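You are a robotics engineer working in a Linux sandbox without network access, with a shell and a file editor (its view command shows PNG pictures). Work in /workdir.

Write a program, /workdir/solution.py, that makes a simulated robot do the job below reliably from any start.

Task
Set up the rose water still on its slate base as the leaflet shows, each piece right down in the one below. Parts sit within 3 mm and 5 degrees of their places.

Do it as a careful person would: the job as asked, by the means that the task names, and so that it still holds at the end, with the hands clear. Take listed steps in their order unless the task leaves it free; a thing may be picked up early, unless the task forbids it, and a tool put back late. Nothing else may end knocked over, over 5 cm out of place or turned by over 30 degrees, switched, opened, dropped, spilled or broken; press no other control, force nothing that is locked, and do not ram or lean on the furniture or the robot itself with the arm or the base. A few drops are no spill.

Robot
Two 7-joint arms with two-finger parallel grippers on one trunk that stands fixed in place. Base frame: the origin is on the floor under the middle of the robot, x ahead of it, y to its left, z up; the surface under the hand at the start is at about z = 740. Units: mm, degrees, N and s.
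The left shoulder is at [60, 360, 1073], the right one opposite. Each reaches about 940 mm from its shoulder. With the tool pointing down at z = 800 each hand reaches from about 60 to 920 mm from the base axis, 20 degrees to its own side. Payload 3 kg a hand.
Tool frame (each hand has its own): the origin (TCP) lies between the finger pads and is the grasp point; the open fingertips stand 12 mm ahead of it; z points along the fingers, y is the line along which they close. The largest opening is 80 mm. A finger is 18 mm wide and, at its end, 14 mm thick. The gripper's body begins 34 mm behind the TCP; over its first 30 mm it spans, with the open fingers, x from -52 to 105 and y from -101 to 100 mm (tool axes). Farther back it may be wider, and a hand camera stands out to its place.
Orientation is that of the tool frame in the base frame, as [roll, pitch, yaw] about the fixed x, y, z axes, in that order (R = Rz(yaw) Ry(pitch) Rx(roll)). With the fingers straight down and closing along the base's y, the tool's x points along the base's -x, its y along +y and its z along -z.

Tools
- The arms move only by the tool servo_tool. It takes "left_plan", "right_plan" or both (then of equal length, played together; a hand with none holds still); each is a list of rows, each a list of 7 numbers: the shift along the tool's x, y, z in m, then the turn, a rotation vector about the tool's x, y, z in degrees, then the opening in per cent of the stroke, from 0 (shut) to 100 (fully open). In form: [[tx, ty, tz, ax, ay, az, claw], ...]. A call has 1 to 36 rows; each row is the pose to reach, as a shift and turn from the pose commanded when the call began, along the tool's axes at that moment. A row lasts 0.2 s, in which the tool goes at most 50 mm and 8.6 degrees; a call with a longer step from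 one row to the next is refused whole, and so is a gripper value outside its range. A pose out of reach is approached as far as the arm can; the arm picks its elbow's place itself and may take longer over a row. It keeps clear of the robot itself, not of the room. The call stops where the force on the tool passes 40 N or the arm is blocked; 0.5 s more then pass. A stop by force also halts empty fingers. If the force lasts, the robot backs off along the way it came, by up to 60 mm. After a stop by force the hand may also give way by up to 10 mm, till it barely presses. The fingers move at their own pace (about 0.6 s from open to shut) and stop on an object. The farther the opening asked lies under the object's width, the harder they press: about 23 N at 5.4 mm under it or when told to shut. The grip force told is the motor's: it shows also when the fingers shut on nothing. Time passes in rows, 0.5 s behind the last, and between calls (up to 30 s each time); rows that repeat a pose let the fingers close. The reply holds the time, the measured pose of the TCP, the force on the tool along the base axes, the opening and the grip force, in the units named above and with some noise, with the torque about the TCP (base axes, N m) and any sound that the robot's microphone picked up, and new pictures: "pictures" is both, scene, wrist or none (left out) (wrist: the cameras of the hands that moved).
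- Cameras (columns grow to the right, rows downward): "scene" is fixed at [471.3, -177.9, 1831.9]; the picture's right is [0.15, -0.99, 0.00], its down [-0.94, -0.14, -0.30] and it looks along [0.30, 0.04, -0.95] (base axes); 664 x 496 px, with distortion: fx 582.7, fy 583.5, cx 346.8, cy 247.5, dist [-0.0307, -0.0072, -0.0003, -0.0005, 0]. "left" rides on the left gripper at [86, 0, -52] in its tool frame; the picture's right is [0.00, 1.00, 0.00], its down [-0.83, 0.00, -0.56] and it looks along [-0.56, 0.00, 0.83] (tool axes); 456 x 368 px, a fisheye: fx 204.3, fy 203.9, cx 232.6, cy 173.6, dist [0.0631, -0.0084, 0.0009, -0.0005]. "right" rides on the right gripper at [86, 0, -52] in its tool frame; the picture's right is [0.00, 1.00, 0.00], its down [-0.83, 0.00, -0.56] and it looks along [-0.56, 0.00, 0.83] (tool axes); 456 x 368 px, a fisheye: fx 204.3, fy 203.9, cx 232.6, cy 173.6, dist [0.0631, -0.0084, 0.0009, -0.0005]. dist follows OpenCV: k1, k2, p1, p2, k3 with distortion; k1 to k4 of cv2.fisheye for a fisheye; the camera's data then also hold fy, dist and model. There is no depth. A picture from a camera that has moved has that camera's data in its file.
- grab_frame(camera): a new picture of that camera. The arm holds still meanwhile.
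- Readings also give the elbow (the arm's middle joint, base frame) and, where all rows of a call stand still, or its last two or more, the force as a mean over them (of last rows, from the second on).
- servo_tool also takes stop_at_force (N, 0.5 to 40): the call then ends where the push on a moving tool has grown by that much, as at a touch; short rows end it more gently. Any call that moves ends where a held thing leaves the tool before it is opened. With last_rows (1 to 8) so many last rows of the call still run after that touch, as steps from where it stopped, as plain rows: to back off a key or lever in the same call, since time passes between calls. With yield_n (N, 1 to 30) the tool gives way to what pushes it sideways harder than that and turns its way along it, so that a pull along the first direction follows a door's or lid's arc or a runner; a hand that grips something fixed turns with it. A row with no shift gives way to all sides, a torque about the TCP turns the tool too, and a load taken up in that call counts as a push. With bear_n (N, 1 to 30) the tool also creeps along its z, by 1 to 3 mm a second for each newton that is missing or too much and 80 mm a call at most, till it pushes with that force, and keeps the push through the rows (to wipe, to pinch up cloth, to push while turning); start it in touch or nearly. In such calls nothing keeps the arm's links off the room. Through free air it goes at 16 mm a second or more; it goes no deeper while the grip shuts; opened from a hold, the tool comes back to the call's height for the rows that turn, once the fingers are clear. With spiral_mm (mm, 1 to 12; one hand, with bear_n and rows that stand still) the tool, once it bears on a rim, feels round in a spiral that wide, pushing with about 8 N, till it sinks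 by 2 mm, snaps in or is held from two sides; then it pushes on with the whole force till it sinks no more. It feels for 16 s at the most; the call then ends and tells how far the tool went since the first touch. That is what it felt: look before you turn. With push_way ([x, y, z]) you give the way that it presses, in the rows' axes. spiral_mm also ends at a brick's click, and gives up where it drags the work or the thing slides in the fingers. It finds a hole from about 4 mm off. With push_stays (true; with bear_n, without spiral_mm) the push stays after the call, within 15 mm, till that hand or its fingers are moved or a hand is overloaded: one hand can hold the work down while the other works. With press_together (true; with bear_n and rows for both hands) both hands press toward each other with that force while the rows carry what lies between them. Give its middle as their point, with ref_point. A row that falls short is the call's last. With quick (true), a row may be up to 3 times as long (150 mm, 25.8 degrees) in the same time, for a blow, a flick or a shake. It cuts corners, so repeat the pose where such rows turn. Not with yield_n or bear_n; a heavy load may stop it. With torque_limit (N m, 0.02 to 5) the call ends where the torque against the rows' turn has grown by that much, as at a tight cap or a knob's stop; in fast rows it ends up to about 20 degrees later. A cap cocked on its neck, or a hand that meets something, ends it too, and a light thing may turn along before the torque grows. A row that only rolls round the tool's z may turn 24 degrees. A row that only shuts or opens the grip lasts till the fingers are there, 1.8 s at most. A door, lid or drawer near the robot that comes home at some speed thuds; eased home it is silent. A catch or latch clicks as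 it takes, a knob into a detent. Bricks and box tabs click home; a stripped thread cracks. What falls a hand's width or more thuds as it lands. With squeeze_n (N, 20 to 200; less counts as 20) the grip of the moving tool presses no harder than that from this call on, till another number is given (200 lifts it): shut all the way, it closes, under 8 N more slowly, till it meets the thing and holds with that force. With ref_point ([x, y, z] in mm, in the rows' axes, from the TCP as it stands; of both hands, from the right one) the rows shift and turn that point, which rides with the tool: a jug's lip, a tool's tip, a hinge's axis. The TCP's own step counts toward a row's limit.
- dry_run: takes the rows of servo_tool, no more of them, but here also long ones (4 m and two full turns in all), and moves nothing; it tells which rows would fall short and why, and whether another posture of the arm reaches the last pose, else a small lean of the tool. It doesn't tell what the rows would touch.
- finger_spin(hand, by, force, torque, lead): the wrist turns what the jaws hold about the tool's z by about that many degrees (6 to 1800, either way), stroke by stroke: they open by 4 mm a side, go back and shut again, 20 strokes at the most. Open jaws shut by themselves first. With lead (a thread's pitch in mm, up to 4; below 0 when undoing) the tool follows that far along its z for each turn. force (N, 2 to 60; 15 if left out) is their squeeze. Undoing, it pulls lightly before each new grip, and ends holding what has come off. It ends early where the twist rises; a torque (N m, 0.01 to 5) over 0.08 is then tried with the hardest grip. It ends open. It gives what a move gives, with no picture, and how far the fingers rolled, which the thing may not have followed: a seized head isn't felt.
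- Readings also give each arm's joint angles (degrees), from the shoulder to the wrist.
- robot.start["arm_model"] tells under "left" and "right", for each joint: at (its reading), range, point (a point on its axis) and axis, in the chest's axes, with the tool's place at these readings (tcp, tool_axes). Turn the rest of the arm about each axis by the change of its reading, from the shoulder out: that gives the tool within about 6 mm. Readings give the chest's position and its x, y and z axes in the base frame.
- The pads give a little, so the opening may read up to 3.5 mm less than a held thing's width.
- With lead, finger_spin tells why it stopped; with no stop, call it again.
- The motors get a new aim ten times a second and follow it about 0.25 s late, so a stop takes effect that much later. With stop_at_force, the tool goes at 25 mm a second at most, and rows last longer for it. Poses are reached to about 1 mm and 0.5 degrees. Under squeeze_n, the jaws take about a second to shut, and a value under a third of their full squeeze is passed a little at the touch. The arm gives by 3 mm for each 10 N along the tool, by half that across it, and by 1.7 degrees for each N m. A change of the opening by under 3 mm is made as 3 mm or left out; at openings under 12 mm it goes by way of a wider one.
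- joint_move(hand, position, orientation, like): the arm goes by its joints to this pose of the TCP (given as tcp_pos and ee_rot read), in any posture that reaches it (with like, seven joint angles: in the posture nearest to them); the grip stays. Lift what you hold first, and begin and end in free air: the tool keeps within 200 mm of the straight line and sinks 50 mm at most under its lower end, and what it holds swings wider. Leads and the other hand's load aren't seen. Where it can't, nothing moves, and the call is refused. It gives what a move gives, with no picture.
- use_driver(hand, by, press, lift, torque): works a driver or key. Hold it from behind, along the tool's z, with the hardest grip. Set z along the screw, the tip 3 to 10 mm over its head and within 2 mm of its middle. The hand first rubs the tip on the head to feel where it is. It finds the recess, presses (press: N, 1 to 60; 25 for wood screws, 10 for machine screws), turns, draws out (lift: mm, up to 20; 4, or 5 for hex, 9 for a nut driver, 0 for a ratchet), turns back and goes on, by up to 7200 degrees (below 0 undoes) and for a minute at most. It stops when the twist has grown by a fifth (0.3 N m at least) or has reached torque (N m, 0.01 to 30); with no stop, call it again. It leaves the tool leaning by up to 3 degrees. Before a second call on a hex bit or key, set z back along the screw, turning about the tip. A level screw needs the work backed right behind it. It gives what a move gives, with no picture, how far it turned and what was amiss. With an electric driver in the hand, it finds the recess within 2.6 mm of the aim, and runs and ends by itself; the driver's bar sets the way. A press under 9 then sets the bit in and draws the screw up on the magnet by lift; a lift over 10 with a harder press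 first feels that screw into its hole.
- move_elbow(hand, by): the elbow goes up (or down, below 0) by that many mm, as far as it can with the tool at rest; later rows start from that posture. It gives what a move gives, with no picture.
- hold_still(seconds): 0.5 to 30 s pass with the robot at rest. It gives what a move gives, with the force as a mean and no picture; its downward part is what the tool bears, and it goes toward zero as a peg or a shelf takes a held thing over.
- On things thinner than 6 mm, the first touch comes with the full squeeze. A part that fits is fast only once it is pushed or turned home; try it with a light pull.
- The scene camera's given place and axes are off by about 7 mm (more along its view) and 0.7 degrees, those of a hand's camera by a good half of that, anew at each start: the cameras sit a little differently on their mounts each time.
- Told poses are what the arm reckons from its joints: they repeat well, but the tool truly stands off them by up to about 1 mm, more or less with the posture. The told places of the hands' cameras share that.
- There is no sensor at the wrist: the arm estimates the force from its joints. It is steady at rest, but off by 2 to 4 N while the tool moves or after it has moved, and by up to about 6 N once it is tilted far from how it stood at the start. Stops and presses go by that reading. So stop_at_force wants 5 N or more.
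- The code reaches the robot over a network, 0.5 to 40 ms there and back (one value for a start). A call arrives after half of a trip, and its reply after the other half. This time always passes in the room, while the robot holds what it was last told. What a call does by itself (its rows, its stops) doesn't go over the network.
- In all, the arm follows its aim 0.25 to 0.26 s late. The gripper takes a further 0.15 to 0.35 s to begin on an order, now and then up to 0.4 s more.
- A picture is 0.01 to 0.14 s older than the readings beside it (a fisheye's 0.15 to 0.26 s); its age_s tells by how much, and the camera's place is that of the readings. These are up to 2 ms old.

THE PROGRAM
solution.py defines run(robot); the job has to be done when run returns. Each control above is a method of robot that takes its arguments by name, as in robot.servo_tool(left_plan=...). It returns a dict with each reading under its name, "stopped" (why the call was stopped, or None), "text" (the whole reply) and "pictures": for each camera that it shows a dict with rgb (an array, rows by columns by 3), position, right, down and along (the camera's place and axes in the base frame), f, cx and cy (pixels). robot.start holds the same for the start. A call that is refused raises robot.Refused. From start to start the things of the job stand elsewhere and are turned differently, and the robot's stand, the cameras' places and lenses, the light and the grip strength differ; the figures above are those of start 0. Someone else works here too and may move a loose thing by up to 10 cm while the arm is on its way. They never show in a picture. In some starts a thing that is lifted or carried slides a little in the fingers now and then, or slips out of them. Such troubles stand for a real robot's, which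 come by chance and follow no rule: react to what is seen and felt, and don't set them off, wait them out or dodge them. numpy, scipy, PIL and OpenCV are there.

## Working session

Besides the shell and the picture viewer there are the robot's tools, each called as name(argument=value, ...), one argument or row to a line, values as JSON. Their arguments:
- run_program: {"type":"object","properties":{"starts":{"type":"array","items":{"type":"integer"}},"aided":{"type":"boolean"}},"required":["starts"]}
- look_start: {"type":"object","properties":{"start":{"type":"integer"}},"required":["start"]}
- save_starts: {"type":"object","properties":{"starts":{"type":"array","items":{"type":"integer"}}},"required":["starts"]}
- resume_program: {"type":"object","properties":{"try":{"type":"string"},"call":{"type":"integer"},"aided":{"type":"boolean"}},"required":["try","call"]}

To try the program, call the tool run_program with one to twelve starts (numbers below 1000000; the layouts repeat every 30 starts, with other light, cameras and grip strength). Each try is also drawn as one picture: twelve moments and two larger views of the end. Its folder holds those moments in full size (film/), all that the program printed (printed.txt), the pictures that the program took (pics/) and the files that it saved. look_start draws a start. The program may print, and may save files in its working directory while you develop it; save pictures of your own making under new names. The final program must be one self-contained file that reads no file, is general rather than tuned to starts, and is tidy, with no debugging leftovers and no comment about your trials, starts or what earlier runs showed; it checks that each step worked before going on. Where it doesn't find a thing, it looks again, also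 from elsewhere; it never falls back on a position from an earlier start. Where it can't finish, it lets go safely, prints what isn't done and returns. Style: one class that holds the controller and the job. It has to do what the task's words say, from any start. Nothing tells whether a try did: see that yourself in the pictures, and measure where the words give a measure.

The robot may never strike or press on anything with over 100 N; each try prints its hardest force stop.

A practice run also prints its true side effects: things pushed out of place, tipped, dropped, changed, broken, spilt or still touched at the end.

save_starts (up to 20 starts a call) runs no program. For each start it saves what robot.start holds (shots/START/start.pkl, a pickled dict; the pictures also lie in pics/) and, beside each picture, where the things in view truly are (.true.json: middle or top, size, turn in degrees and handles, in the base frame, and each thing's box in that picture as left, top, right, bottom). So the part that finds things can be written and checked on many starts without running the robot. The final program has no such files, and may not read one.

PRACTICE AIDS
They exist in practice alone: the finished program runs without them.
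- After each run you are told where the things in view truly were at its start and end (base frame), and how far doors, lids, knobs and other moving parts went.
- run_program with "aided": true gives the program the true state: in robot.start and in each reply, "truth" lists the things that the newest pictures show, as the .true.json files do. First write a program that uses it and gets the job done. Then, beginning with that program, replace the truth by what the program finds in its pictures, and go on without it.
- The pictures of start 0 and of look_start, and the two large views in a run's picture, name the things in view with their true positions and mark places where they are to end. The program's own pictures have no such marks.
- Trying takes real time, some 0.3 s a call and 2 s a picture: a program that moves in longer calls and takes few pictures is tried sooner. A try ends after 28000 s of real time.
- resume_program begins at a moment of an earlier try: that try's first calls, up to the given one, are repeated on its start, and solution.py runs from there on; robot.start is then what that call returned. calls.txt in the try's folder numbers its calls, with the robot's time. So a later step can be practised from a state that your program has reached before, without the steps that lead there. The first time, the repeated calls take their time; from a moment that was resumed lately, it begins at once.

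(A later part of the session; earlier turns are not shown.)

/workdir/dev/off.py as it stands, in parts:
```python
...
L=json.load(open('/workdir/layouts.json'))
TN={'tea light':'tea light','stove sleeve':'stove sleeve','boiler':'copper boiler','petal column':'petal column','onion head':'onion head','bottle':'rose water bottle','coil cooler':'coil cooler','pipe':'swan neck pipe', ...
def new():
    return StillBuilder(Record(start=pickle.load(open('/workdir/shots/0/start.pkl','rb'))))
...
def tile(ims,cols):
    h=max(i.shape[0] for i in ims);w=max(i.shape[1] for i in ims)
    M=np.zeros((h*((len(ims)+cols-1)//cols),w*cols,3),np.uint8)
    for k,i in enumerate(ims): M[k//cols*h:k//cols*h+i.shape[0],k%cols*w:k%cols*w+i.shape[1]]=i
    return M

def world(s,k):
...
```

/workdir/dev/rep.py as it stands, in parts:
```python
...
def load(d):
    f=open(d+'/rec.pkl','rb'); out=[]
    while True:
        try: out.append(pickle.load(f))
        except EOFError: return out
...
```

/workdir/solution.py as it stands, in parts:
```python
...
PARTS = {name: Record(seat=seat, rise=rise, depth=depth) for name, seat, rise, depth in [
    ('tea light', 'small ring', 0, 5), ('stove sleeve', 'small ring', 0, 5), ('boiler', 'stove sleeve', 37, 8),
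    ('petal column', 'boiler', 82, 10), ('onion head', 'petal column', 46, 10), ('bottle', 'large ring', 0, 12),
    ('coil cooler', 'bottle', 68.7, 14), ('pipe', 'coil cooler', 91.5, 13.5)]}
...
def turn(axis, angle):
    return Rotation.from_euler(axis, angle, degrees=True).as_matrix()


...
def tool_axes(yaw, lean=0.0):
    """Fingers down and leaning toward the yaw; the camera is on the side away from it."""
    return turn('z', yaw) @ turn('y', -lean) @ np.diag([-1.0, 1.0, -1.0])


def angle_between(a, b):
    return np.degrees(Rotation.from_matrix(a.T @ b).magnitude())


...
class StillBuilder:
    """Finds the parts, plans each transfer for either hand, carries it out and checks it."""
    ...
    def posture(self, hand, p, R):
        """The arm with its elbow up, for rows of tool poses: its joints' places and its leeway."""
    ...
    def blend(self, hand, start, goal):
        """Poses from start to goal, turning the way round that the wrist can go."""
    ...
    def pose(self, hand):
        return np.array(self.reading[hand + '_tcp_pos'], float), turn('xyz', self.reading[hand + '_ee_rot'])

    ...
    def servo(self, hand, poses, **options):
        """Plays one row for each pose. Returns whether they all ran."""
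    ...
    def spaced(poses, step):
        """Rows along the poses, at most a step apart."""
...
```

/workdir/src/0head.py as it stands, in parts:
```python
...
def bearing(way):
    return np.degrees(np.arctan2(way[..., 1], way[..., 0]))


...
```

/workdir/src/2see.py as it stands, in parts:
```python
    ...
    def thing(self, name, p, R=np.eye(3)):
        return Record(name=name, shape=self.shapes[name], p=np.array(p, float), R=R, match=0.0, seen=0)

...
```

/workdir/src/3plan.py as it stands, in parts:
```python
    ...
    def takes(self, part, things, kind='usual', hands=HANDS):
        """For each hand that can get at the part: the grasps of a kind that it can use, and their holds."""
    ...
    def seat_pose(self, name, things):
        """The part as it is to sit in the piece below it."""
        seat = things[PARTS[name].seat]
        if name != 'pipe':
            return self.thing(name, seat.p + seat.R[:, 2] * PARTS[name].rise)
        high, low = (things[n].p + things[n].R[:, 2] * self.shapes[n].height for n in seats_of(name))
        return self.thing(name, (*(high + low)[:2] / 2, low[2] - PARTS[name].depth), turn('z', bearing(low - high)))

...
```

run_program(
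  starts=[141,142,143,144,145,146,147,148,149,150,151,152],
)

```text
start 141: the program ran to its end; ended at 427 s after 252 calls; force stops 0; side effects: none; picture: runs/032_start141/film.png
truly, at the start (base frame, mm): slate base middle [788.0, 64.0, 754.0], turned -89.0 degrees; tea light middle [623.0, 177.0, 748.0], turned 63.0 degrees; stove sleeve middle [719.0, 437.0, 762.0], turned -154.0 degrees; copper boiler middle [684.0, 305.0, 786.0], turned -109.0 degrees; petal column middle [876.0, 258.0, 768.0], turned 126.0 degrees; onion head middle [877.0, 415.0, 770.0], turned -131.0 degrees; rose water bottle middle [670.0, 30.0, 782.0], turned -90.0 degrees; coil cooler middle [613.0, -268.0, 792.0], turned 103.0 degrees; swan neck pipe middle [803.0, -220.0, 802.0], turned -126.0 degrees; cooler block middle [630.0, -135.0, 753.0], turned -90.0 degrees; pipe rest middle [803.0, -220.0, 777.0], turned -126.0 degrees; leaflet middle [1015.0, -174.0, 873.0], turned -99.0 degrees
truly, at the end (base frame, mm): slate base middle [788.0, 64.0, 754.0], turned -89.0 degrees; stove sleeve middle [788.0, 118.0, 778.0], turned -154.0 degrees; copper boiler middle [789.0, 118.0, 839.0], turned -109.0 degrees; petal column middle [789.0, 118.0, 903.0], turned 126.0 degrees; onion head middle [789.0, 118.0, 951.0], turned -146.0 degrees; rose water bottle middle [789.0, -2.0, 798.0], turned -94.0 degrees; coil cooler middle [790.0, -2.0, 877.0], turned 128.0 degrees; swan neck pipe middle [789.0, 58.0, 966.0], turned -90.0 degrees; name plate middle [660.0, 550.0, 765.0], turned -90.0 degrees; plate block middle [660.0, 550.0, 750.0], turned -90.0 degrees; rose block middle [650.0, 655.0, 755.0], turned -90.0 degrees; cooler block middle [630.0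, -135.0, 753.0], turned -90.0 degrees
Setback: the onion head slipped out of the fingers.
Setback: the bottle is not where it was.
The still is set up.

start 142: the program ran to its end; ended at 387 s after 205 calls; force stops 0; side effects: none; picture: runs/032_start142/film.png
truly, at the start (base frame, mm): slate base middle [791.0, 39.0, 754.0], turned -173.0 degrees; tea light middle [666.0, -103.0, 748.0], turned 164.0 degrees; stove sleeve middle [657.0, 255.0, 762.0], turned -25.0 degrees; copper boiler middle [785.0, 216.0, 786.0], turned 152.0 degrees; petal column middle [680.0, 358.0, 768.0], turned -136.0 degrees; onion head middle [588.0, 24.0, 770.0], turned 94.0 degrees; rose water bottle middle [746.0, -139.0, 782.0], turned 89.0 degrees; coil cooler middle [833.0, -122.0, 792.0], turned 127.0 degrees; swan neck pipe middle [720.0, -268.0, 802.0], turned -98.0 degrees; cooler block middle [630.0, -185.0, 753.0], turned -90.0 degrees; pipe rest middle [720.0, -268.0, 777.0], turned -98.0 degrees; name plate middle [660.0, 500.0, 765.0], turned -90.0 degrees; plate block middle [660.0, 500.0, 750.0], turned -90.0 degrees; rose head middle [651.0, 606.0, 788.0], turned -50.0 degrees
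truly, at the end (base frame, mm): slate base middle [756.0, 47.0, 754.0], turned -177.0 degrees; stove sleeve middle [810.0, 50.0, 778.0], turned -73.0 degrees; copper boiler middle [811.0, 50.0, 839.0], turned 152.0 degrees; petal column middle [811.0, 51.0, 903.0], turned -136.0 degrees; onion head middle [812.0, 52.0, 951.0], turned 95.0 degrees; rose water bottle middle [691.0, 44.0, 798.0], turned 77.0 degrees; coil cooler middle [691.0, 45.0, 877.0], turned 127.0 degrees; swan neck pipe middle [751.0, 49.0, 966.0], turned -176.0 degrees; name plate middle [660.0, 500.0, 765.0], turned -90.0 degrees; plate block middle [660.0, 500.0, 750.0], turned -90.0 degrees; rose block middle [650.0, 605.0, 755.0], turned -90.0 degrees; cooler block middle [630.0, -185.0, 753.0], turned -90.0 degrees; pipe rest middle [720.0, -268.0, 777.0], turned -98.0 degrees
The still is set up.

start 143: the program ran to its end; ended at 394 s after 227 calls; force stops 0; side effects: none; picture: runs/032_start143/film.png
truly, at the start (base frame, mm): slate base middle [761.0, -111.0, 754.0], turned -93.0 degrees; tea light middle [628.0, 26.0, 748.0], turned 153.0 degrees; stove sleeve middle [665.0, 294.0, 762.0], turned 87.0 degrees; copper boiler middle [635.0, 122.0, 786.0], turned -100.0 degrees; petal column middle [836.0, 88.0, 768.0], turned -91.0 degrees; onion head middle [907.0, 198.0, 770.0], turned 87.0 degrees; rose water bottle middle [618.0, -183.0, 782.0], turned -60.0 degrees; coil cooler middle [618.0, -101.0, 792.0], turned -82.0 degrees; swan neck pipe middle [792.0, -340.0, 802.0], turned -98.0 degrees; cooler block middle [630.0, -285.0, 753.0], turned -90.0 degrees; pipe rest middle [792.0, -339.0, 777.0], turned -98.0 degrees; name plate middle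 [660.0, 400.0, 765.0], turned -90.0 degrees; plate block middle [660.0, 400.0, 750.0], turned -90.0 degrees; rose head middle [651.0, 506.0, 788.0], turned -50.0 degrees
truly, at the end (base frame, mm): slate base middle [761.0, -111.0, 754.0], turned -93.0 degrees; stove sleeve middle [764.0, -57.0, 778.0], turned 75.0 degrees; copper boiler middle [763.0, -57.0, 839.0], turned -99.0 degrees; petal column middle [763.0, -57.0, 903.0], turned -79.0 degrees; onion head middle [764.0, -57.0, 951.0], turned 83.0 degrees; rose water bottle middle [757.0, -177.0, 798.0], turned -61.0 degrees; coil cooler middle [757.0, -177.0, 877.0], turned -82.0 degrees; swan neck pipe middle [760.0, -117.0, 966.0], turned -93.0 degrees; rose head middle [651.0, 506.0, 788.0], turned -50.0 degrees; cooler block middle [630.0, -285.0, 753.0], turned -90.0 degrees; rose block middle [650.0, 505.0, 755.0], turned -90.0 degrees; name plate middle [660.0, 400.0, 765.0], turned -90.0 degrees; plate block middle [660.0, 400.0, 750.0], turned -90.0 degrees
Setback: the onion head slipped out of the fingers.
The still is set up.

start 144: the program ran to its end; ended at 333 s after 198 calls; force stops 0; side effects: none; picture: runs/032_start144/film.png
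truly, at the start (base frame, mm): slate base middle [783.0, -42.0, 754.0], turned -95.0 degrees; tea light middle [812.0, 149.0, 748.0], turned -82.0 degrees; stove sleeve middle [652.0, 243.0, 762.0], turned -106.0 degrees; copper boiler middle [610.0, 95.0, 786.0], turned -162.0 degrees; petal column middle [731.0, 151.0, 768.0], turned -16.0 degrees; onion head middle [920.0, 178.0, 770.0], turned 24.0 degrees; rose water bottle middle [630.0, -24.0, 782.0], turned 10.0 degrees; coil cooler middle [675.0, -448.0, 792.0], turned 21.0 degrees; swan neck pipe middle [780.0, -282.0, 802.0], turned -103.0 degrees; cooler block middle [630.0, -285.0, 753.0], turned -90.0 degrees; pipe rest middle [781.0, -282.0, 777.0], turned -103.0 degrees; name plate middle [660.0, 400.0, 765.0], turned -90.0 degrees; plate block middle [660.0, 400.0, 750.0], turned -90.0 degrees; rose head middle [651.0, 506.0, 788.0], turned -50.0 degrees
truly, at the end (base frame, mm): slate base middle [783.0, -42.0, 754.0], turned -95.0 degrees; stove sleeve middle [787.0, 12.0, 778.0], turned -81.0 degrees; copper boiler middle [788.0, 12.0, 839.0], turned -162.0 degrees; petal column middle [787.0, 12.0, 903.0], turned -16.0 degrees; onion head middle [788.0, 12.0, 951.0], turned 13.0 degrees; rose water bottle middle [778.0, -107.0, 798.0], turned 10.0 degrees; coil cooler middle [779.0, -108.0, 877.0], turned 21.0 degrees; swan neck pipe middle [783.0, -49.0, 966.0], turned -94.0 degrees; rose head middle [651.0, 506.0, 788.0], turned -50.0 degrees; cooler block middle [630.0, -285.0, 753.0], turned -90.0 degrees; rose block middle [650.0, 505.0, 755.0], turned -90.0 degrees; name plate middle [660.0, 400.0, 765.0], turned -90.0 degrees; plate block middle [660.0, 400.0, 750.0], turned -90.0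 degrees
The still is set up.

start 145: the program ran to its end; ended at 336 s after 196 calls; force stops 0; side effects: none; picture: runs/032_start145/film.png
truly, at the start (base frame, mm): slate base middle [712.0, 5.0, 754.0], turned -86.0 degrees; tea light middle [829.0, 161.0, 748.0], turned 145.0 degrees; stove sleeve middle [821.0, 404.0, 762.0], turned 162.0 degrees; copper boiler middle [625.0, 323.0, 786.0], turned 65.0 degrees; petal column middle [578.0, 18.0, 768.0], turned -162.0 degrees; onion head middle [747.0, 262.0, 770.0], turned -80.0 degrees; rose water bottle middle [632.0, -275.0, 782.0], turned -164.0 degrees; coil cooler middle [609.0, -178.0, 802.0], turned -91.0 degrees; swan neck pipe middle [764.0, -273.0, 802.0], turned -93.0 degrees; cooler block middle [609.0, -178.0, 753.0], turned -91.0 degrees; name plate middle [660.0, 500.0, 765.0], turned -90.0 degrees; plate block middle [660.0, 500.0, 750.0], turned -90.0 degrees; glass dome middle [800.0, 555.0, 822.0], turned -90.0 degrees; rose head middle [651.0, 606.0, 788.0], turned -50.0 degrees; pipe rest middle [764.0, -273.0, 777.0], turned -93.0 degrees; rose block middle [650.0, 605.0, 755.0], turned -90.0 degrees
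truly, at the end (base frame, mm): slate base middle [712.0, 5.0, 754.0], turned -86.0 degrees; stove sleeve middle [709.0, 59.0, 778.0], turned 162.0 degrees; copper boiler middle [709.0, 59.0, 839.0], turned 65.0 degrees; petal column middle [708.0, 59.0, 903.0], turned -162.0 degrees; onion head middle [708.0, 60.0, 951.0], turned -80.0 degrees; rose water bottle middle [716.0, -59.0, 798.0], turned -163.0 degrees; coil cooler middle [716.0, -59.0, 877.0], turned -91.0 degrees; swan neck pipe middle [712.0, 0.0, 966.0], turned -86.0 degrees; rose head middle [651.0, 606.0, 788.0], turned -50.0 degrees; name plate middle [660.0, 500.0, 765.0], turned -90.0 degrees; plate block middle [660.0, 500.0, 750.0], turned -90.0 degrees; rose block middle [650.0, 605.0, 755.0], turned -90.0 degrees; cooler block middle [609.0, -178.0, 753.0], turned -91.0 degrees
The still is set up.

start 146: the program ran to its end; ended at 345 s after 190 calls; force stops 0; side effects: none; picture: runs/032_start146/film.png
truly, at the start (base frame, mm): slate base middle [783.0, -1.0, 754.0], turned 93.0 degrees; tea light middle [655.0, 72.0, 748.0], turned 101.0 degrees; stove sleeve middle [602.0, 151.0, 762.0], turned -33.0 degrees; copper boiler middle [657.0, 262.0, 786.0], turned 86.0 degrees; petal column middle [796.0, 229.0, 768.0], turned -107.0 degrees; onion head middle [617.0, 382.0, 770.0], turned -17.0 degrees; rose water bottle middle [643.0, -9.0, 782.0], turned 141.0 degrees; coil cooler middle [851.0, -206.0, 792.0], turned -174.0 degrees; swan neck pipe middle [756.0, -235.0, 802.0], turned -75.0 degrees; cooler block middle [630.0, -185.0, 753.0], turned -90.0 degrees; pipe rest middle [756.0, -235.0, 777.0], turned -75.0 degrees; name plate middle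 [660.0, 500.0, 765.0], turned -90.0 degrees; plate block middle [660.0, 500.0, 750.0], turned -90.0 degrees; glass dome middle [800.0, 555.0, 822.0], turned -90.0 degrees; rose head middle [651.0, 606.0, 788.0], turned -50.0 degrees
truly, at the end (base frame, mm): slate base middle [783.0, -1.0, 754.0], turned 93.0 degrees; stove sleeve middle [786.0, -56.0, 778.0], turned -33.0 degrees; copper boiler middle [786.0, -57.0, 839.0], turned 74.0 degrees; petal column middle [785.0, -57.0, 903.0], turned -119.0 degrees; onion head middle [785.0, -56.0, 951.0], turned -40.0 degrees; rose water bottle middle [778.0, 64.0, 798.0], turned 140.0 degrees; coil cooler middle [778.0, 64.0, 877.0], turned -162.0 degrees; swan neck pipe middle [782.0, 4.0, 966.0], turned 93.0 degrees; rose head middle [651.0, 606.0, 788.0], turned -50.0 degrees; name plate middle [660.0, 500.0, 765.0], turned -90.0 degrees; plate block middle [660.0, 500.0, 750.0], turned -90.0 degrees; rose block middle [650.0, 605.0, 755.0], turned -90.0 degrees; cooler block middle [630.0, -185.0, 753.0], turned -90.0 degrees
The still is set up.

start 147: the program ran to its end; ended at 400 s after 218 calls; force stops 0; side effects: none; picture: runs/032_start147/film.png
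truly, at the start (base frame, mm): slate base middle [748.0, 98.0, 754.0], turned 91.0 degrees; tea light middle [608.0, 167.0, 748.0], turned 140.0 degrees; stove sleeve middle [599.0, 256.0, 762.0], turned 167.0 degrees; copper boiler middle [644.0, 401.0, 786.0], turned -162.0 degrees; petal column middle [778.0, 317.0, 768.0], turned 106.0 degrees; onion head middle [912.0, 383.0, 770.0], turned -42.0 degrees; rose water bottle middle [847.0, -92.0, 782.0], turned -16.0 degrees; coil cooler middle [660.0, -153.0, 802.0], turned -70.0 degrees; swan neck pipe middle [750.0, -135.0, 802.0], turned -90.0 degrees; cooler block middle [660.0, -153.0, 753.0], turned -70.0 degrees; pipe rest middle [750.0, -135.0, 777.0], turned -90.0 degrees; name plate middle [660.0, 600.0, 765.0], turned -90.0 degrees; plate block middle [660.0, 600.0, 750.0], turned -90.0 degrees
truly, at the end (base frame, mm): slate base middle [748.0, 98.0, 754.0], turned 91.0 degrees; stove sleeve middle [749.0, 43.0, 778.0], turned 166.0 degrees; copper boiler middle [749.0, 42.0, 839.0], turned -162.0 degrees; petal column middle [749.0, 43.0, 903.0], turned 107.0 degrees; onion head middle [750.0, 44.0, 951.0], turned -66.0 degrees; rose water bottle middle [747.0, 164.0, 798.0], turned -16.0 degrees; coil cooler middle [747.0, 164.0, 877.0], turned -70.0 degrees; swan neck pipe middle [748.0, 104.0, 966.0], turned 92.0 degrees; rose head middle [651.0, 706.0, 788.0], turned -50.0 degrees; name plate middle [660.0, 600.0, 765.0], turned -90.0 degrees; plate block middle [660.0, 600.0, 750.0], turned -90.0 degrees; rose block middle [650.0, 705.0, 755.0], turned -90.0 degrees
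The still is set up.

start 148: the program ran to its end; ended at 691 s after 352 calls; force stops 0; side effects: none; picture: runs/032_start148/film.png
truly, at the start (base frame, mm): slate base middle [738.0, -106.0, 754.0], turned -91.0 degrees; tea light middle [597.0, -58.0, 748.0], turned -83.0 degrees; stove sleeve middle [592.0, 66.0, 762.0], turned -153.0 degrees; copper boiler middle [581.0, 189.0, 786.0], turned -82.0 degrees; petal column middle [811.0, 80.0, 768.0], turned 130.0 degrees; onion head middle [729.0, 257.0, 770.0], turned -70.0 degrees; rose water bottle middle [607.0, -147.0, 782.0], turned -92.0 degrees; coil cooler middle [873.0, -180.0, 792.0], turned -172.0 degrees; swan neck pipe middle [864.0, -340.0, 802.0], turned -73.0 degrees; name plate middle [660.0, 400.0, 765.0], turned -90.0 degrees; cooler block middle [630.0, -285.0, 753.0], turned -90.0 degrees; plate block middle [660.0, 400.0, 750.0], turned -90.0 degrees; rose head middle [651.0, 506.0, 788.0], turned -50.0 degrees; glass dome middle [800.0, 455.0, 822.0], turned -90.0 degrees; rose block middle [650.0, 505.0, 755.0], turned -90.0 degrees; pipe rest middle [864.0, -339.0, 777.0], turned -73.0 degrees
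truly, at the end (base frame, mm): slate base middle [738.0, -106.0, 754.0], turned -91.0 degrees; stove sleeve middle [738.0, -51.0, 778.0], turned -154.0 degrees; copper boiler middle [738.0, -51.0, 839.0], turned -82.0 degrees; petal column middle [903.0, 46.0, 768.0], turned 128.0 degrees; onion head middle [729.0, 257.0, 770.0], turned -70.0 degrees; rose water bottle middle [607.0, -147.0, 782.0], turned -92.0 degrees; coil cooler middle [873.0, -180.0, 792.0], turned -172.0 degrees; swan neck pipe middle [864.0, -340.0, 802.0], turned -73.0 degrees; rose head middle [651.0, 506.0, 788.0], turned -50.0 degrees; cooler block middle [630.0, -285.0, 753.0], turned -90.0 degrees; rose block middle [650.0, 505.0, 755.0], turned -90.0 degrees; name plate middle [660.0, 400.0, 765.0], turned -90.0 degrees; plate block middle [660.0, 400.0, 750.0], turned -90.0 degrees
Setback: the petal column was gone when the fingers came down.
Setback: no way was found to move the petal column.
Setback: no way was found to move the petal column.
Setback: no way was found to move the petal column.
Setback: no way was found to move the petal column.
Setback: no way was found to move the petal column.
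Setback: not found: petal column.
Setback: not found: petal column.
Not done: petal column, onion head, bottle, coil cooler, pipe.

start 149: the program ran to its end; ended at 334 s after 189 calls; force stops 0; side effects: none; picture: runs/032_start149/film.png
truly, at the start (base frame, mm): slate base middle [765.0, 13.0, 754.0], turned -92.0 degrees; tea light middle [671.0, -285.0, 748.0], turned -120.0 degrees; stove sleeve middle [625.0, 99.0, 762.0], turned -45.0 degrees; copper boiler middle [620.0, 302.0, 786.0], turned 37.0 degrees; petal column middle [784.0, 204.0, 768.0], turned 5.0 degrees; onion head middle [790.0, 336.0, 770.0], turned -128.0 degrees; rose water bottle middle [588.0, 14.0, 782.0], turned 92.0 degrees; coil cooler middle [828.0, -260.0, 792.0], turned 62.0 degrees; swan neck pipe middle [750.0, -235.0, 802.0], turned -90.0 degrees; cooler block middle [630.0, -185.0, 753.0], turned -90.0 degrees; pipe rest middle [750.0, -235.0, 777.0], turned -90.0 degrees; name plate middle [660.0, 500.0, 765.0], turned -90.0 degrees; plate block middle [660.0, 500.0, 750.0], turned -90.0 degrees
truly, at the end (base frame, mm): slate base middle [765.0, 13.0, 754.0], turned -92.0 degrees; tea light middle [767.0, 68.0, 764.0], turned -120.0 degrees; stove sleeve middle [767.0, 68.0, 778.0], turned -45.0 degrees; copper boiler middle [768.0, 68.0, 839.0], turned 37.0 degrees; petal column middle [768.0, 68.0, 903.0], turned 4.0 degrees; onion head middle [769.0, 68.0, 951.0], turned -128.0 degrees; rose water bottle middle [764.0, -52.0, 798.0], turned 93.0 degrees; coil cooler middle [764.0, -52.0, 877.0], turned 61.0 degrees; swan neck pipe middle [766.0, 8.0, 966.0], turned -93.0 degrees; name plate middle [660.0, 500.0, 765.0], turned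 -90.0 degrees; plate block middle [660.0, 500.0, 750.0], turned -90.0 degrees; rose block middle [650.0, 605.0, 755.0], turned -90.0 degrees; cooler block middle [630.0, -185.0, 753.0], turned -90.0 degrees
The still is set up.

start 150: the program ran to its end; ended at 552 s after 261 calls; force stops 0; side effects: none; picture: runs/032_start150/film.png
truly, at the start (base frame, mm): slate base middle [863.0, -39.0, 754.0], turned -170.0 degrees; tea light middle [636.0, -148.0, 748.0], turned -158.0 degrees; stove sleeve middle [747.0, 160.0, 762.0], turned 144.0 degrees; copper boiler middle [627.0, 76.0, 786.0], turned 87.0 degrees; petal column middle [639.0, 222.0, 768.0], turned 140.0 degrees; onion head middle [842.0, 280.0, 770.0], turned 29.0 degrees; rose water bottle middle [614.0, -402.0, 782.0], turned -39.0 degrees; coil cooler middle [719.0, -178.0, 792.0], turned -118.0 degrees; swan neck pipe middle [780.0, -368.0, 802.0], turned -96.0 degrees; name plate middle [660.0, 400.0, 765.0], turned -90.0 degrees; cooler block middle [630.0, -285.0, 753.0], turned -90.0 degrees; plate block middle [660.0, 400.0, 750.0], turned -90.0 degrees; pipe rest middle [780.0, -368.0, 777.0], turned -96.0 degrees; rose head middle [651.0, 506.0, 788.0], turned -50.0 degrees; glass dome middle [800.0, 455.0, 822.0], turned -90.0 degrees; rose block middle [650.0, 505.0, 755.0], turned -90.0 degrees
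truly, at the end (base frame, mm): slate base middle [826.0, -32.0, 754.0], turned 177.0 degrees; stove sleeve middle [882.0, -34.0, 778.0], turned -179.0 degrees; copper boiler middle [881.0, -35.0, 839.0], turned 75.0 degrees; petal column middle [881.0, -35.0, 903.0], turned 116.0 degrees; onion head middle [881.0, -34.0, 951.0], turned 5.0 degrees; rose water bottle middle [761.0, -29.0, 798.0], turned -39.0 degrees; coil cooler middle [761.0, -28.0, 877.0], turned -118.0 degrees; swan neck pipe middle [821.0, -31.0, 966.0], turned 177.0 degrees; rose head middle [651.0, 506.0, 788.0], turned -50.0 degrees; cooler block middle [630.0, -285.0, 753.0], turned -90.0 degrees; rose block middle [650.0, 505.0, 755.0], turned -90.0 degrees; name plate middle [660.0, 400.0, 765.0], turned -90.0 degrees; plate block middle [660.0, 400.0, 750.0], turned -90.0 degrees
The still is set up.

start 151: the program ran to its end; ended at 345 s after 194 calls; force stops 0; side effects: none; picture: runs/032_start151/film.png
truly, at the start (base frame, mm): slate base middle [756.0, -1.0, 754.0], turned -84.0 degrees; tea light middle [869.0, 221.0, 748.0], turned -127.0 degrees; stove sleeve middle [660.0, 222.0, 762.0], turned 35.0 degrees; copper boiler middle [666.0, 370.0, 786.0], turned -20.0 degrees; petal column middle [773.0, 247.0, 768.0], turned -163.0 degrees; onion head middle [815.0, 383.0, 770.0], turned -60.0 degrees; rose water bottle middle [914.0, -143.0, 782.0], turned -170.0 degrees; coil cooler middle [603.0, -321.0, 792.0], turned -154.0 degrees; swan neck pipe middle [744.0, -235.0, 802.0], turned -87.0 degrees; cooler block middle [630.0, -185.0, 753.0], turned -90.0 degrees; pipe rest middle [744.0, -235.0, 777.0], turned -87.0 degrees; name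 plate middle [660.0, 500.0, 765.0], turned -90.0 degrees; plate block middle [660.0, 500.0, 750.0], turned -90.0 degrees
truly, at the end (base frame, mm): slate base middle [756.0, -1.0, 754.0], turned -84.0 degrees; stove sleeve middle [751.0, 53.0, 778.0], turned 35.0 degrees; copper boiler middle [750.0, 54.0, 839.0], turned -20.0 degrees; petal column middle [749.0, 54.0, 903.0], turned -163.0 degrees; onion head middle [750.0, 55.0, 951.0], turned -60.0 degrees; rose water bottle middle [763.0, -65.0, 798.0], turned -158.0 degrees; coil cooler middle [763.0, -65.0, 877.0], turned -154.0 degrees; swan neck pipe middle [757.0, -5.0, 966.0], turned -83.0 degrees; rose head middle [651.0, 606.0, 788.0], turned -50.0 degrees; name plate middle [660.0, 500.0, 765.0], turned -90.0 degrees; plate block middle [660.0, 500.0, 750.0], turned -90.0 degrees; rose block middle [650.0, 605.0, 755.0], turned -90.0 degrees; cooler block middle [630.0, -185.0, 753.0], turned -90.0 degrees
The still is set up.

start 152: the program ran to its end; ended at 311 s after 183 calls; force stops 0; side effects: none; picture: runs/032_start152/film.png
truly, at the start (base frame, mm): slate base middle [780.0, 50.0, 754.0], turned -80.0 degrees; tea light middle [611.0, 99.0, 748.0], turned 102.0 degrees; stove sleeve middle [632.0, 180.0, 762.0], turned 136.0 degrees; copper boiler middle [661.0, 370.0, 786.0], turned 132.0 degrees; petal column middle [802.0, 274.0, 768.0], turned 165.0 degrees; onion head middle [907.0, 307.0, 770.0], turned 162.0 degrees; rose water bottle middle [640.0, 15.0, 782.0], turned -112.0 degrees; coil cooler middle [653.0, -163.0, 802.0], turned -129.0 degrees; swan neck pipe middle [768.0, -192.0, 802.0], turned -96.0 degrees; cooler block middle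 [653.0, -163.0, 753.0], turned -129.0 degrees; pipe rest middle [768.0, -192.0, 777.0], turned -96.0 degrees
truly, at the end (base frame, mm): slate base middle [780.0, 50.0, 754.0], turned -80.0 degrees; stove sleeve middle [771.0, 105.0, 778.0], turned 135.0 degrees; copper boiler middle [771.0, 104.0, 839.0], turned 131.0 degrees; petal column middle [770.0, 105.0, 903.0], turned 165.0 degrees; onion head middle [770.0, 105.0, 951.0], turned 150.0 degrees; rose water bottle middle [791.0, -14.0, 798.0], turned -112.0 degrees; coil cooler middle [790.0, -14.0, 877.0], turned -105.0 degrees; swan neck pipe middle [780.0, 45.0, 966.0], turned -80.0 degrees; name plate middle [660.0, 550.0, 765.0], turned -90.0 degrees; plate block middle [660.0, 550.0, 750.0], turned -90.0 degrees; rose block middle [650.0, 655.0, 755.0], turned -90.0 degrees; cooler block middle [653.0, -162.0, 753.0], turned -129.0 degrees
The still is set up.
```

View /workdir/runs/032_start148/film.png

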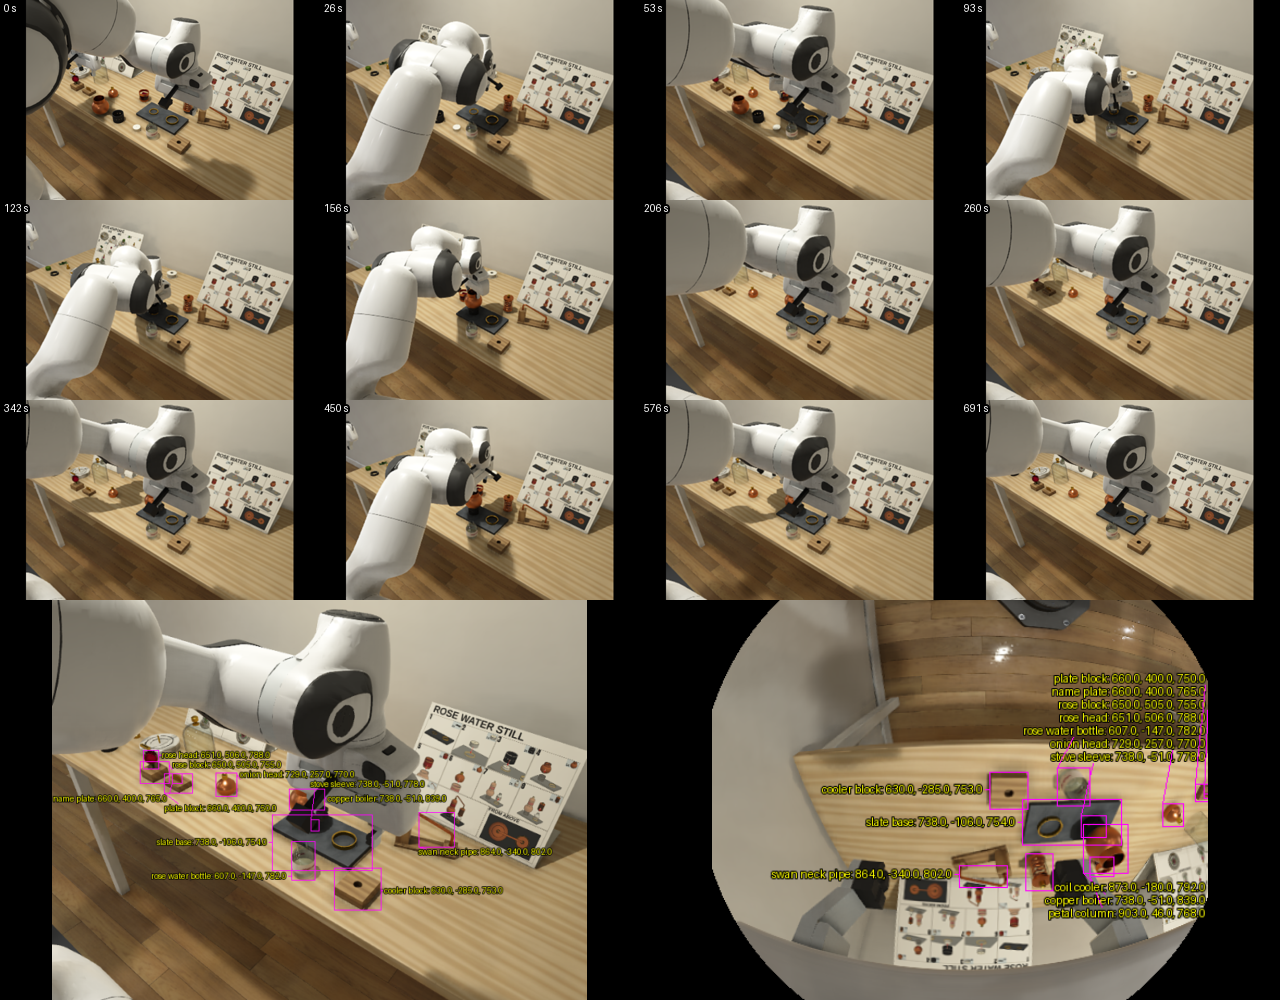

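```bash
cd /workdir; ls runs/032_start148 runs/032_start148/film; ls runs/032_start148/pics | wc -l; cat runs/032_start148/printed.txt; sed -n 95,150p runs/032_start148/calls.txt | tr '\n' ';'; cat dev/tail.py dev/rep.py dev/off.py; ls dev
```

```text
runs/032_start148:
calls.txt
film
film.png
pics
printed.txt
solution.py

runs/032_start148/film:
00_0s.png
01_26s.png
02_53s.png
03_93s.png
04_123s.png
05_156s.png
06_206s.png
07_260s.png
08_342s.png
09_450s.png
10_576s.png
11_691s.png
264
Setback: the petal column was gone when the fingers came down.
Setback: no way was found to move the petal column.
Setback: no way was found to move the petal column.
Setback: no way was found to move the petal column.
Setback: no way was found to move the petal column.
Setback: no way was found to move the petal column.
Setback: not found: petal column.
Setback: not found: petal column.
Not done: petal column, onion head, bottle, coil cooler, pipe.
95 157.4 s servo_tool;96 159.3 s servo_tool;97 159.3 s grab_frame;98 163.0 s servo_tool;99 167.5 s servo_tool;100 167.5 s grab_frame;101 174.0 s servo_tool;102 174.1 s grab_frame;103 176.2 s servo_tool;104 181.2 s servo_tool;105 183.5 s servo_tool;106 183.5 s grab_frame;107 185.1 s servo_tool;108 185.1 s grab_frame;109 187.4 s servo_tool;110 187.4 s grab_frame;111 189.0 s servo_tool;112 189.0 s grab_frame;113 192.5 s servo_tool;114 193.3 s joint_move;115 195.5 s servo_tool;116 195.5 s grab_frame;117 197.1 s servo_tool;118 197.1 s grab_frame;119 199.4 s servo_tool;120 199.4 s grab_frame;121 201.2 s servo_tool;122 201.2 s grab_frame;123 205.9 s servo_tool;124 206.8 s joint_move;125 207.9 s joint_move;126 210.4 s servo_tool;127 210.4 s grab_frame;128 212.0 s servo_tool;129 212.0 s grab_frame;130 214.2 s servo_tool;131 214.2 s grab_frame;132 215.7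 s servo_tool;133 215.7 s grab_frame;134 219.2 s servo_tool;135 220.0 s joint_move;136 220.9 s joint_move;137 223.2 s servo_tool;138 223.2 s grab_frame;139 224.8 s servo_tool;140 224.8 s grab_frame;141 227.1 s servo_tool;142 227.1 s grab_frame;143 228.7 s servo_tool;144 228.7 s grab_frame;145 233.3 s servo_tool;146 235.8 s servo_tool;147 235.8 s grab_frame;148 237.3 s servo_tool;149 237.3 s grab_frame;150 239.7 s servo_tool;import pickle as _pk, time as _tm
_TN={'tea light':'tea light','stove sleeve':'stove sleeve','boiler':'copper boiler','petal column':'petal column','onion head':'onion head','bottle':'rose water bottle','coil cooler':'coil cooler','pipe':'swan neck pipe'}
class _Rec:
    def __init__(s,robot):
        s._r=robot; s.start=robot.start; s.Refused=robot.Refused; s.f=open('rec.pkl','wb'); s.log=open('log.txt','w'); _pk.dump(dict(robot.start),s.f); s.n=0; s.pics=0
    def __getattr__(s,name):
        def call(**kw):
            r=getattr(s._r,name)(**kw); s.n+=1; s.pics+=name=='grab_frame'
            _pk.dump((name,kw,dict(r)),s.f); s.f.flush()
            if r.get('stopped') and 'as much as was asked' not in r['stopped']: print('   call',s.n,str(r['stopped'])[:150],file=s.log,flush=True)
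            return r
        return call
class _Dbg(StillBuilder):
    def note(s,tag,a=None,b=None):
        if a is None: print('%3d/%2d %4.0fs !! %s'%(s.robot.n,s.robot.pics,s.reading['time_s'],tag),file=s.robot.log,flush=True); return
        if tag=='plan' and not hasattr(s,'_w'): s._w=1; _pk.dump(({k:(t.name,t.p,t.R) for k,t in s.things.items()},s.table_end),open('world.pkl','wb'))
        r=s.robot; f=lambda v:'['+' '.join('%.1f'%x for x in v)+']'
        if tag=='plan':
            R=b.take[1]; line='%s %s lean %.0f cost %.1f yaw %.0f->%.0f %s'%(f(a.p),b.hand,np.degrees(np.arccos(min(1,-R[2,2])))*(1 if R[2,0]<0 else -1),b.cost,s.posture(b.hand,*b.take).yaw,s.posture(b.hand,*b.put).yaw,f(b.target.p) if b.target else '')
        elif b is None: line='%s m%.2f axis %s'%(f(a.p),a.match,f(a.R[:,2]*57.3))
        else:
            d=Rotation.from_matrix(a.R@b.R.T).as_rotvec(degrees=True) if not a.shape.round else np.degrees(np.cross(b.R[:,2],a.R[:,2]))
            line='d%s r%s m%.2f n%d'%(f(a.p-b.p),f(d),a.match,getattr(a,'seen',0))
            if tag in('placed','grip'): line+=' at'+f(a.p)
            if tag=='grip': line+=' gap %.1f %.1f F %.0f %.0f'%(s.gap('left'),s.gap('right'),s.reading['left_gripper_force'],s.reading['right_gripper_force'])
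            if tag.startswith('press') and not s.reading['stopped']: line+=' NOSTOP'
        print('%3d/%2d %4.0fs %-6s %-6s %s'%(r.n,r.pics,s.reading['time_s'],a.name[:6],tag,line),file=r.log,flush=True)
def run(robot):
    t=_tm.process_time(); r=_Rec(robot); b=_Dbg(r)
    try: b.run()
    finally: print('cpu %.0f'%(_tm.process_time()-t),{h:m.round(2).tolist() for h,m in b.mount.items()},file=r.log,flush=True)
from off import *
class Stop(Exception): pass
def load(d):
    f=open(d+'/rec.pkl','rb'); out=[]
    while True:
        try: out.append(pickle.load(f))
        except EOFError: return out
class Rep:
    class Refused(Exception): pass
    def __init__(s,d,stop=10**9):
        s.rec=load(d); s.start=s.rec[0]; s.n=0; s.stop=stop
    def __getattr__(s,name):
        def call(**kw):
            if s.n>=s.stop or s.n+1>=len(s.rec): raise Stop()
            s.n+=1; nm,k,r=s.rec[s.n]
            if nm!=name: print('diverged at',s.n,nm,name); raise Stop()
            return r
        return call
def state(d,stop):
    """state of the run's own code at a call, moved onto the current class"""
    ns={}; code=open(d+'/solution.py').read(); exec(code[:code.index('import pickle as _pk')],ns)
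    r=Rep(d,stop); b=ns['StillBuilder'](r)
    try: b.run()
    except Stop: pass
    s=new()
    for k in ('mount','table_end','seated','reading','opening','shoulder'): setattr(s,k,getattr(b,k))
    s.things={k:s.thing(t.name,t.p,t.R) for k,t in b.things.items()}
    s.held=b.held
    if s.held: s.held.part=s.things[s.held.part.name]
    s.rec=r.rec
    return s
def rview(s,n):
    nm,kw,g=s.rec[n]; h=kw['camera']
    while n>0 and s.rec[n][0]=='grab_frame': n-=1
    r=s.rec[n][2] if n else s.rec[0]
    return s.make_view(h,g['pictures'][h],(np.array(r[h+'_tcp_pos']),turn('xyz',r[h+'_ee_rot'])),r[h+'_finger_gap'])
import sys,pickle,json,time,glob
import numpy as np, cv2
from scipy.spatial.transform import Rotation as Rot
np.set_printoptions(precision=2,suppress=True,linewidth=170)
src=''.join(open(f).read() for f in sorted(glob.glob('/workdir/src/[0-8]*.py')))
exec(src)
StillBuilder.note=lambda *a:None
L=json.load(open('/workdir/layouts.json'))
TN={'tea light':'tea light','stove sleeve':'stove sleeve','boiler':'copper boiler','petal column':'petal column','onion head':'onion head','bottle':'rose water bottle','coil cooler':'coil cooler','pipe':'swan neck pipe','slate':'slate base','cooler block':'cooler block','leaflet':'leaflet','glass dome':'glass dome','rose':'rose head','pipe rest':'pipe rest'}
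def new():
    return StillBuilder(Record(start=pickle.load(open('/workdir/shots/0/start.pkl','rb'))))
def lv(s,f,h=None):
    d=pickle.load(open(f,'rb')); r=d['read']; h=h or ('right' if 'right' in f.split('/')[-1] else 'left')
    v=s.make_view(h,d['pic'],(np.array(r[h+'_tcp_pos']),Rot.from_euler('xyz',r[h+'_ee_rot'],degrees=True).as_matrix()),r[h+'_finger_gap']); v.truth=d['truth']; return v
def draw(s,v,things,sc=2,others=None,crop=None):
    im=cv2.resize((255*(v.picture['rgb'][:,:,::-1]/255.)**0.7).astype(np.uint8),None,fx=sc,fy=sc,interpolation=cv2.INTER_CUBIC)
    for t in things:
        for u in s.edges(v,t,things if others is None else others)[1]: cv2.circle(im,tuple(np.int32(np.round((u+.5)*sc-.5))),1 if sc>2.5 else 0,(0,255,0),-1)
    if crop is not None:
        u=np.int32(s.project(v,crop[0])*sc);k=int(crop[1]*sc)
        im=cv2.copyMakeBorder(im,k,k,k,k,0)[u[1]:u[1]+2*k,u[0]:u[0]+2*k]
    return cv2.rotate(im,cv2.ROTATE_180)
def tile(ims,cols):
    h=max(i.shape[0] for i in ims);w=max(i.shape[1] for i in ims)
    M=np.zeros((h*((len(ims)+cols-1)//cols),w*cols,3),np.uint8)
    for k,i in enumerate(ims): M[k//cols*h:k//cols*h+i.shape[0],k%cols*w:k%cols*w+i.shape[1]]=i
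    return M

def world(s,k):
    T=L[str(k)];W={}
    for n,tn in TN.items():
        t=T.get(tn)
        if t is None: continue
        R=turn('z',t['yaw']);p=np.array([*t['centre'][:2],t['foot_top_z'][0]],float)
        if n=='leaflet': p-=96*R[:,1]
        if n=='rose': p[2]=740
        W[n]=s.thing(n,p,np.eye(3) if s.shapes[n].round else R)
    for n,o in RINGS.items(): W[n]=s.thing(n,W['slate'].p+W['slate'].R@o)
    W['pipe rest']=s.thing('pipe rest',W['pipe'].p-[0,0,12],W['pipe'].R)
    sh=T['plate block']['centre'][1]-400 if 'plate block' in T else T['name plate']['centre'][1]-400 if 'name plate' in T else 200
    W.setdefault('glass dome',s.thing('glass dome',[800,455+sh,740]));W.setdefault('rose',s.thing('rose',[650,505+sh,740]))
    s.table_end=max(-680,-775+sh)
    return W
def lean(R): return np.degrees(np.arccos(min(1,-R[2,2])))*(1 if R[2,0]<0 else -1)
a1.py
a2.py
a3.py
a4.py
a5.py
a6.py
a7.py
a8.py
base.py
c9.pkl
chk.py
corr.pkl
d1.py
d2.py
d3.py
d4.py
d5.py
d6.py
d7.py
d8.py
d9.py
drop.py
e1.py
e2.py
e3.py
e_.py
ed.py
ev.py
f1.py
f2.py
f3.py
f4.py
f5.py
fit.py
g1.py
g10.py
g11.py
g12.py
g2.py
g3.py
g4.py
g5.py
g6.py
g7.py
g8.py
g9.py
geo.py
kin.py
mc.py
mkdrop.sh
mont.py
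off.py
p1.py
p2.py
rep.py
res.py
slips.py
sm.py
st.py
t1.py
t2.py
t3.py
t4.py
t5.py
t6.py
t7.py
tail.py
```

```bash
cd /workdir/dev; ls ../runs | grep -e 'start28$' -e 'start148' ; cat > h1.py <<'E'
from off import *
s=new(); W=world(s,28)
print({k:t.p for k,t in W.items()})
print(L['28'].keys())
d=sorted(glob.glob('/workdir/runs/*_start28/world.pkl'))
print(d)
w,end=pickle.load(open(d[-1],'rb'))
print({k:(v[1].round(),round(bearing(v[2][:,0]))) for k,v in w.items()},end)
s.things={k:s.thing(*v) for k,v in w.items()}; s.table_end=end
for n in ('tea light','stove sleeve','boiler'):
    s.things[n]=s.seat_pose(n,s.things); s.seated.add(n)
part=s.things['petal column']; part.p=np.array([903.,46,740])
now=list(s.things.values())
def count(things,label):
    t=s.takes(part,things,'any')
    print(label,{h:(int(np.isfinite(v[1][2]).sum()),round(v[1][2].min(),1),sorted({round(g.lean) for g in v[0]})) for h,v in t.items()})
count(now,'all'); count([part],'alone')
for t in now: count([o for o in now if o is not t],'without '+t.name)
count([o for o in now if o.name not in('boiler','stove sleeve')],'no stack')
E
python3 h1.py
```

```text
022_start28
032_start148
{'tea light': array([597., -58., 740.]), 'stove sleeve': array([592.,  66., 740.]), 'boiler': array([581., 189., 740.]), 'petal column': array([811.,  80., 740.]), 'onion head': array([729., 257., 740.]), 'bottle': array([ 607., -147.,  740.]), 'coil cooler': array([ 873., -180.,  740.]), 'pipe': array([ 864., -340.,  752.]), 'slate': array([ 738., -106.,  740.]), 'cooler block': array([ 630., -285.,  740.]), 'rose': array([651., 506., 740.]), 'small ring': array([738.97, -50.71, 756.  ]), 'large ring': array([ 736.86, -171.19,  756.  ]), 'pipe rest': array([ 864., -340.,  740.]), 'glass dome': array([800., 455., 740.])}
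dict_keys(['slate base', 'tea light', 'stove sleeve', 'copper boiler', 'petal column', 'onion head', 'rose water bottle', 'coil cooler', 'swan neck pipe', 'cooler block', 'name plate', 'plate block', 'rose head'])
['/workdir/runs/022_start28/world.pkl']
{'slate': (array([ 738., -107.,  740.]), -91), 'leaflet': (array([ 971., -381.,  740.]), -96), 'other leaflet': (array([948., 524., 740.]), -90), 'small ring': (array([738., -52., 756.]), 0), 'large ring': (array([ 737., -172.,  756.]), 0), 'boiler': (array([581., 190., 740.]), 0), 'coil cooler': (array([ 874., -182.,  740.]), 0), 'onion head': (array([730., 257., 740.]), 0), 'rose': (array([657., 504., 740.]), 0), 'petal column': (array([811.,  79., 740.]), 0), 'pipe': (array([ 863., -339.,  752.]), -72), 'pipe rest': (array([ 863., -339.,  740.]), -72), 'stove sleeve': (array([593.,  65., 740.]), 0), 'tea light': (array([597., -58., 740.]), 0), 'bottle': (array([ 606., -147.,  740.]), 0), 'glass dome': (array([801., 455., 740.]), 0), 'cooler block': (array([ 629., -285.,  740.]), 0)} -680.0
all {}
alone {}
without slate {}
without leaflet {}
without leaflet {}
without small ring {}
without large ring {}
without boiler {}
without coil cooler {}
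without onion head {}
without rose {}
without petal column {}
without pipe {}
without pipe rest {}
without stove sleeve {}
without tea light {}
without bottle {}
without glass dome {}
without cooler block {}
no stack {}
```

```bash
cd /workdir; cp solution.py /tmp/final_032.py; rm -rf /tmp/src_032; cp -r src /tmp/src_032
cat src/[0-8]*.py | grep -v -e 'self\.note(' -e '# dev$' > solution.py
cat >> solution.py <<'E'
def run(robot):
    s=StillBuilder(robot); hand='left'; sh=s.shoulder[hand]; print(sh)
    for lean,yaw in ((48,0),(-48,180)):
        R=tool_axes(-20+yaw*-1,lean); out=turn('z',-20)[:,0]
        if yaw: 
            s.servo(hand,s.spaced(s.blend(hand,s.pose(hand),(np.r_[(sh+600*out)[:2],1100],tool_axes(-20))),40))
        s.servo(hand,s.spaced(s.blend(hand,s.pose(hand),(np.r_[(sh+750*out)[:2],1100],R)),40))
        for spare in (8,4,3,2,1,.3,-2):
            rs=np.arange(800,1000,.1); P=np.c_[(sh+rs[:,None]*out)[:,:2],np.full(len(rs),1100)]
            k=np.abs(s.posture(hand,P,np.tile(R,(len(P),1,1))).spare-spare).argmin()
            s.servo(hand,s.spaced([s.pose(hand),(P[k],R)],6))
            p,Q=s.pose(hand)
            print(lean,spare,round(rs[k],1),(p-P[k]).round(1),round(angle_between(Q,R),1),s.reading[hand+'_joint angles'],s.reading[hand+'_contact_force'],s.reading['stopped'])
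        s.servo(hand,s.spaced([s.pose(hand),(np.r_[(sh+750*out)[:2],1100],R)],20))
E
cd dev; cat > h2.py <<'E'
from off import *
import re
D=[]
for k,T in L.items():
    for n in list(PARTS)[:-1]:
        t=T.get(TN[n])
        if t: c=t['centre']; D.append((round(np.hypot(c[0]-60,abs(c[1])-360)),k,n,c[:2]))
print(sorted(D)[-14:])
E
python3 h2.py
```

```text
[(849, '2', 'onion head', [907.0, 307.0]), (851, '4', 'petal column', [909.0, 301.0]), (852, '27', 'onion head', [912.0, 383.0]), (856, '14', 'onion head', [916.0, 354.0]), (862, '18', 'petal column', [891.0, 132.0]), (862, '23', 'onion head', [907.0, 198.0]), (868, '7', 'petal column', [914.0, 206.0]), (872, '15', 'onion head', [912.0, 174.0]), (875, '3', 'coil cooler', [885.0, 67.0]), (879, '24', 'onion head', [920.0, 178.0]), (880, '20', 'coil cooler', [912.0, -141.0]), (881, '1', 'bottle', [914.0, -143.0]), (884, '8', 'petal column', [908.0, 110.0]), (891, '13', 'petal column', [939.0, 215.0])]
```

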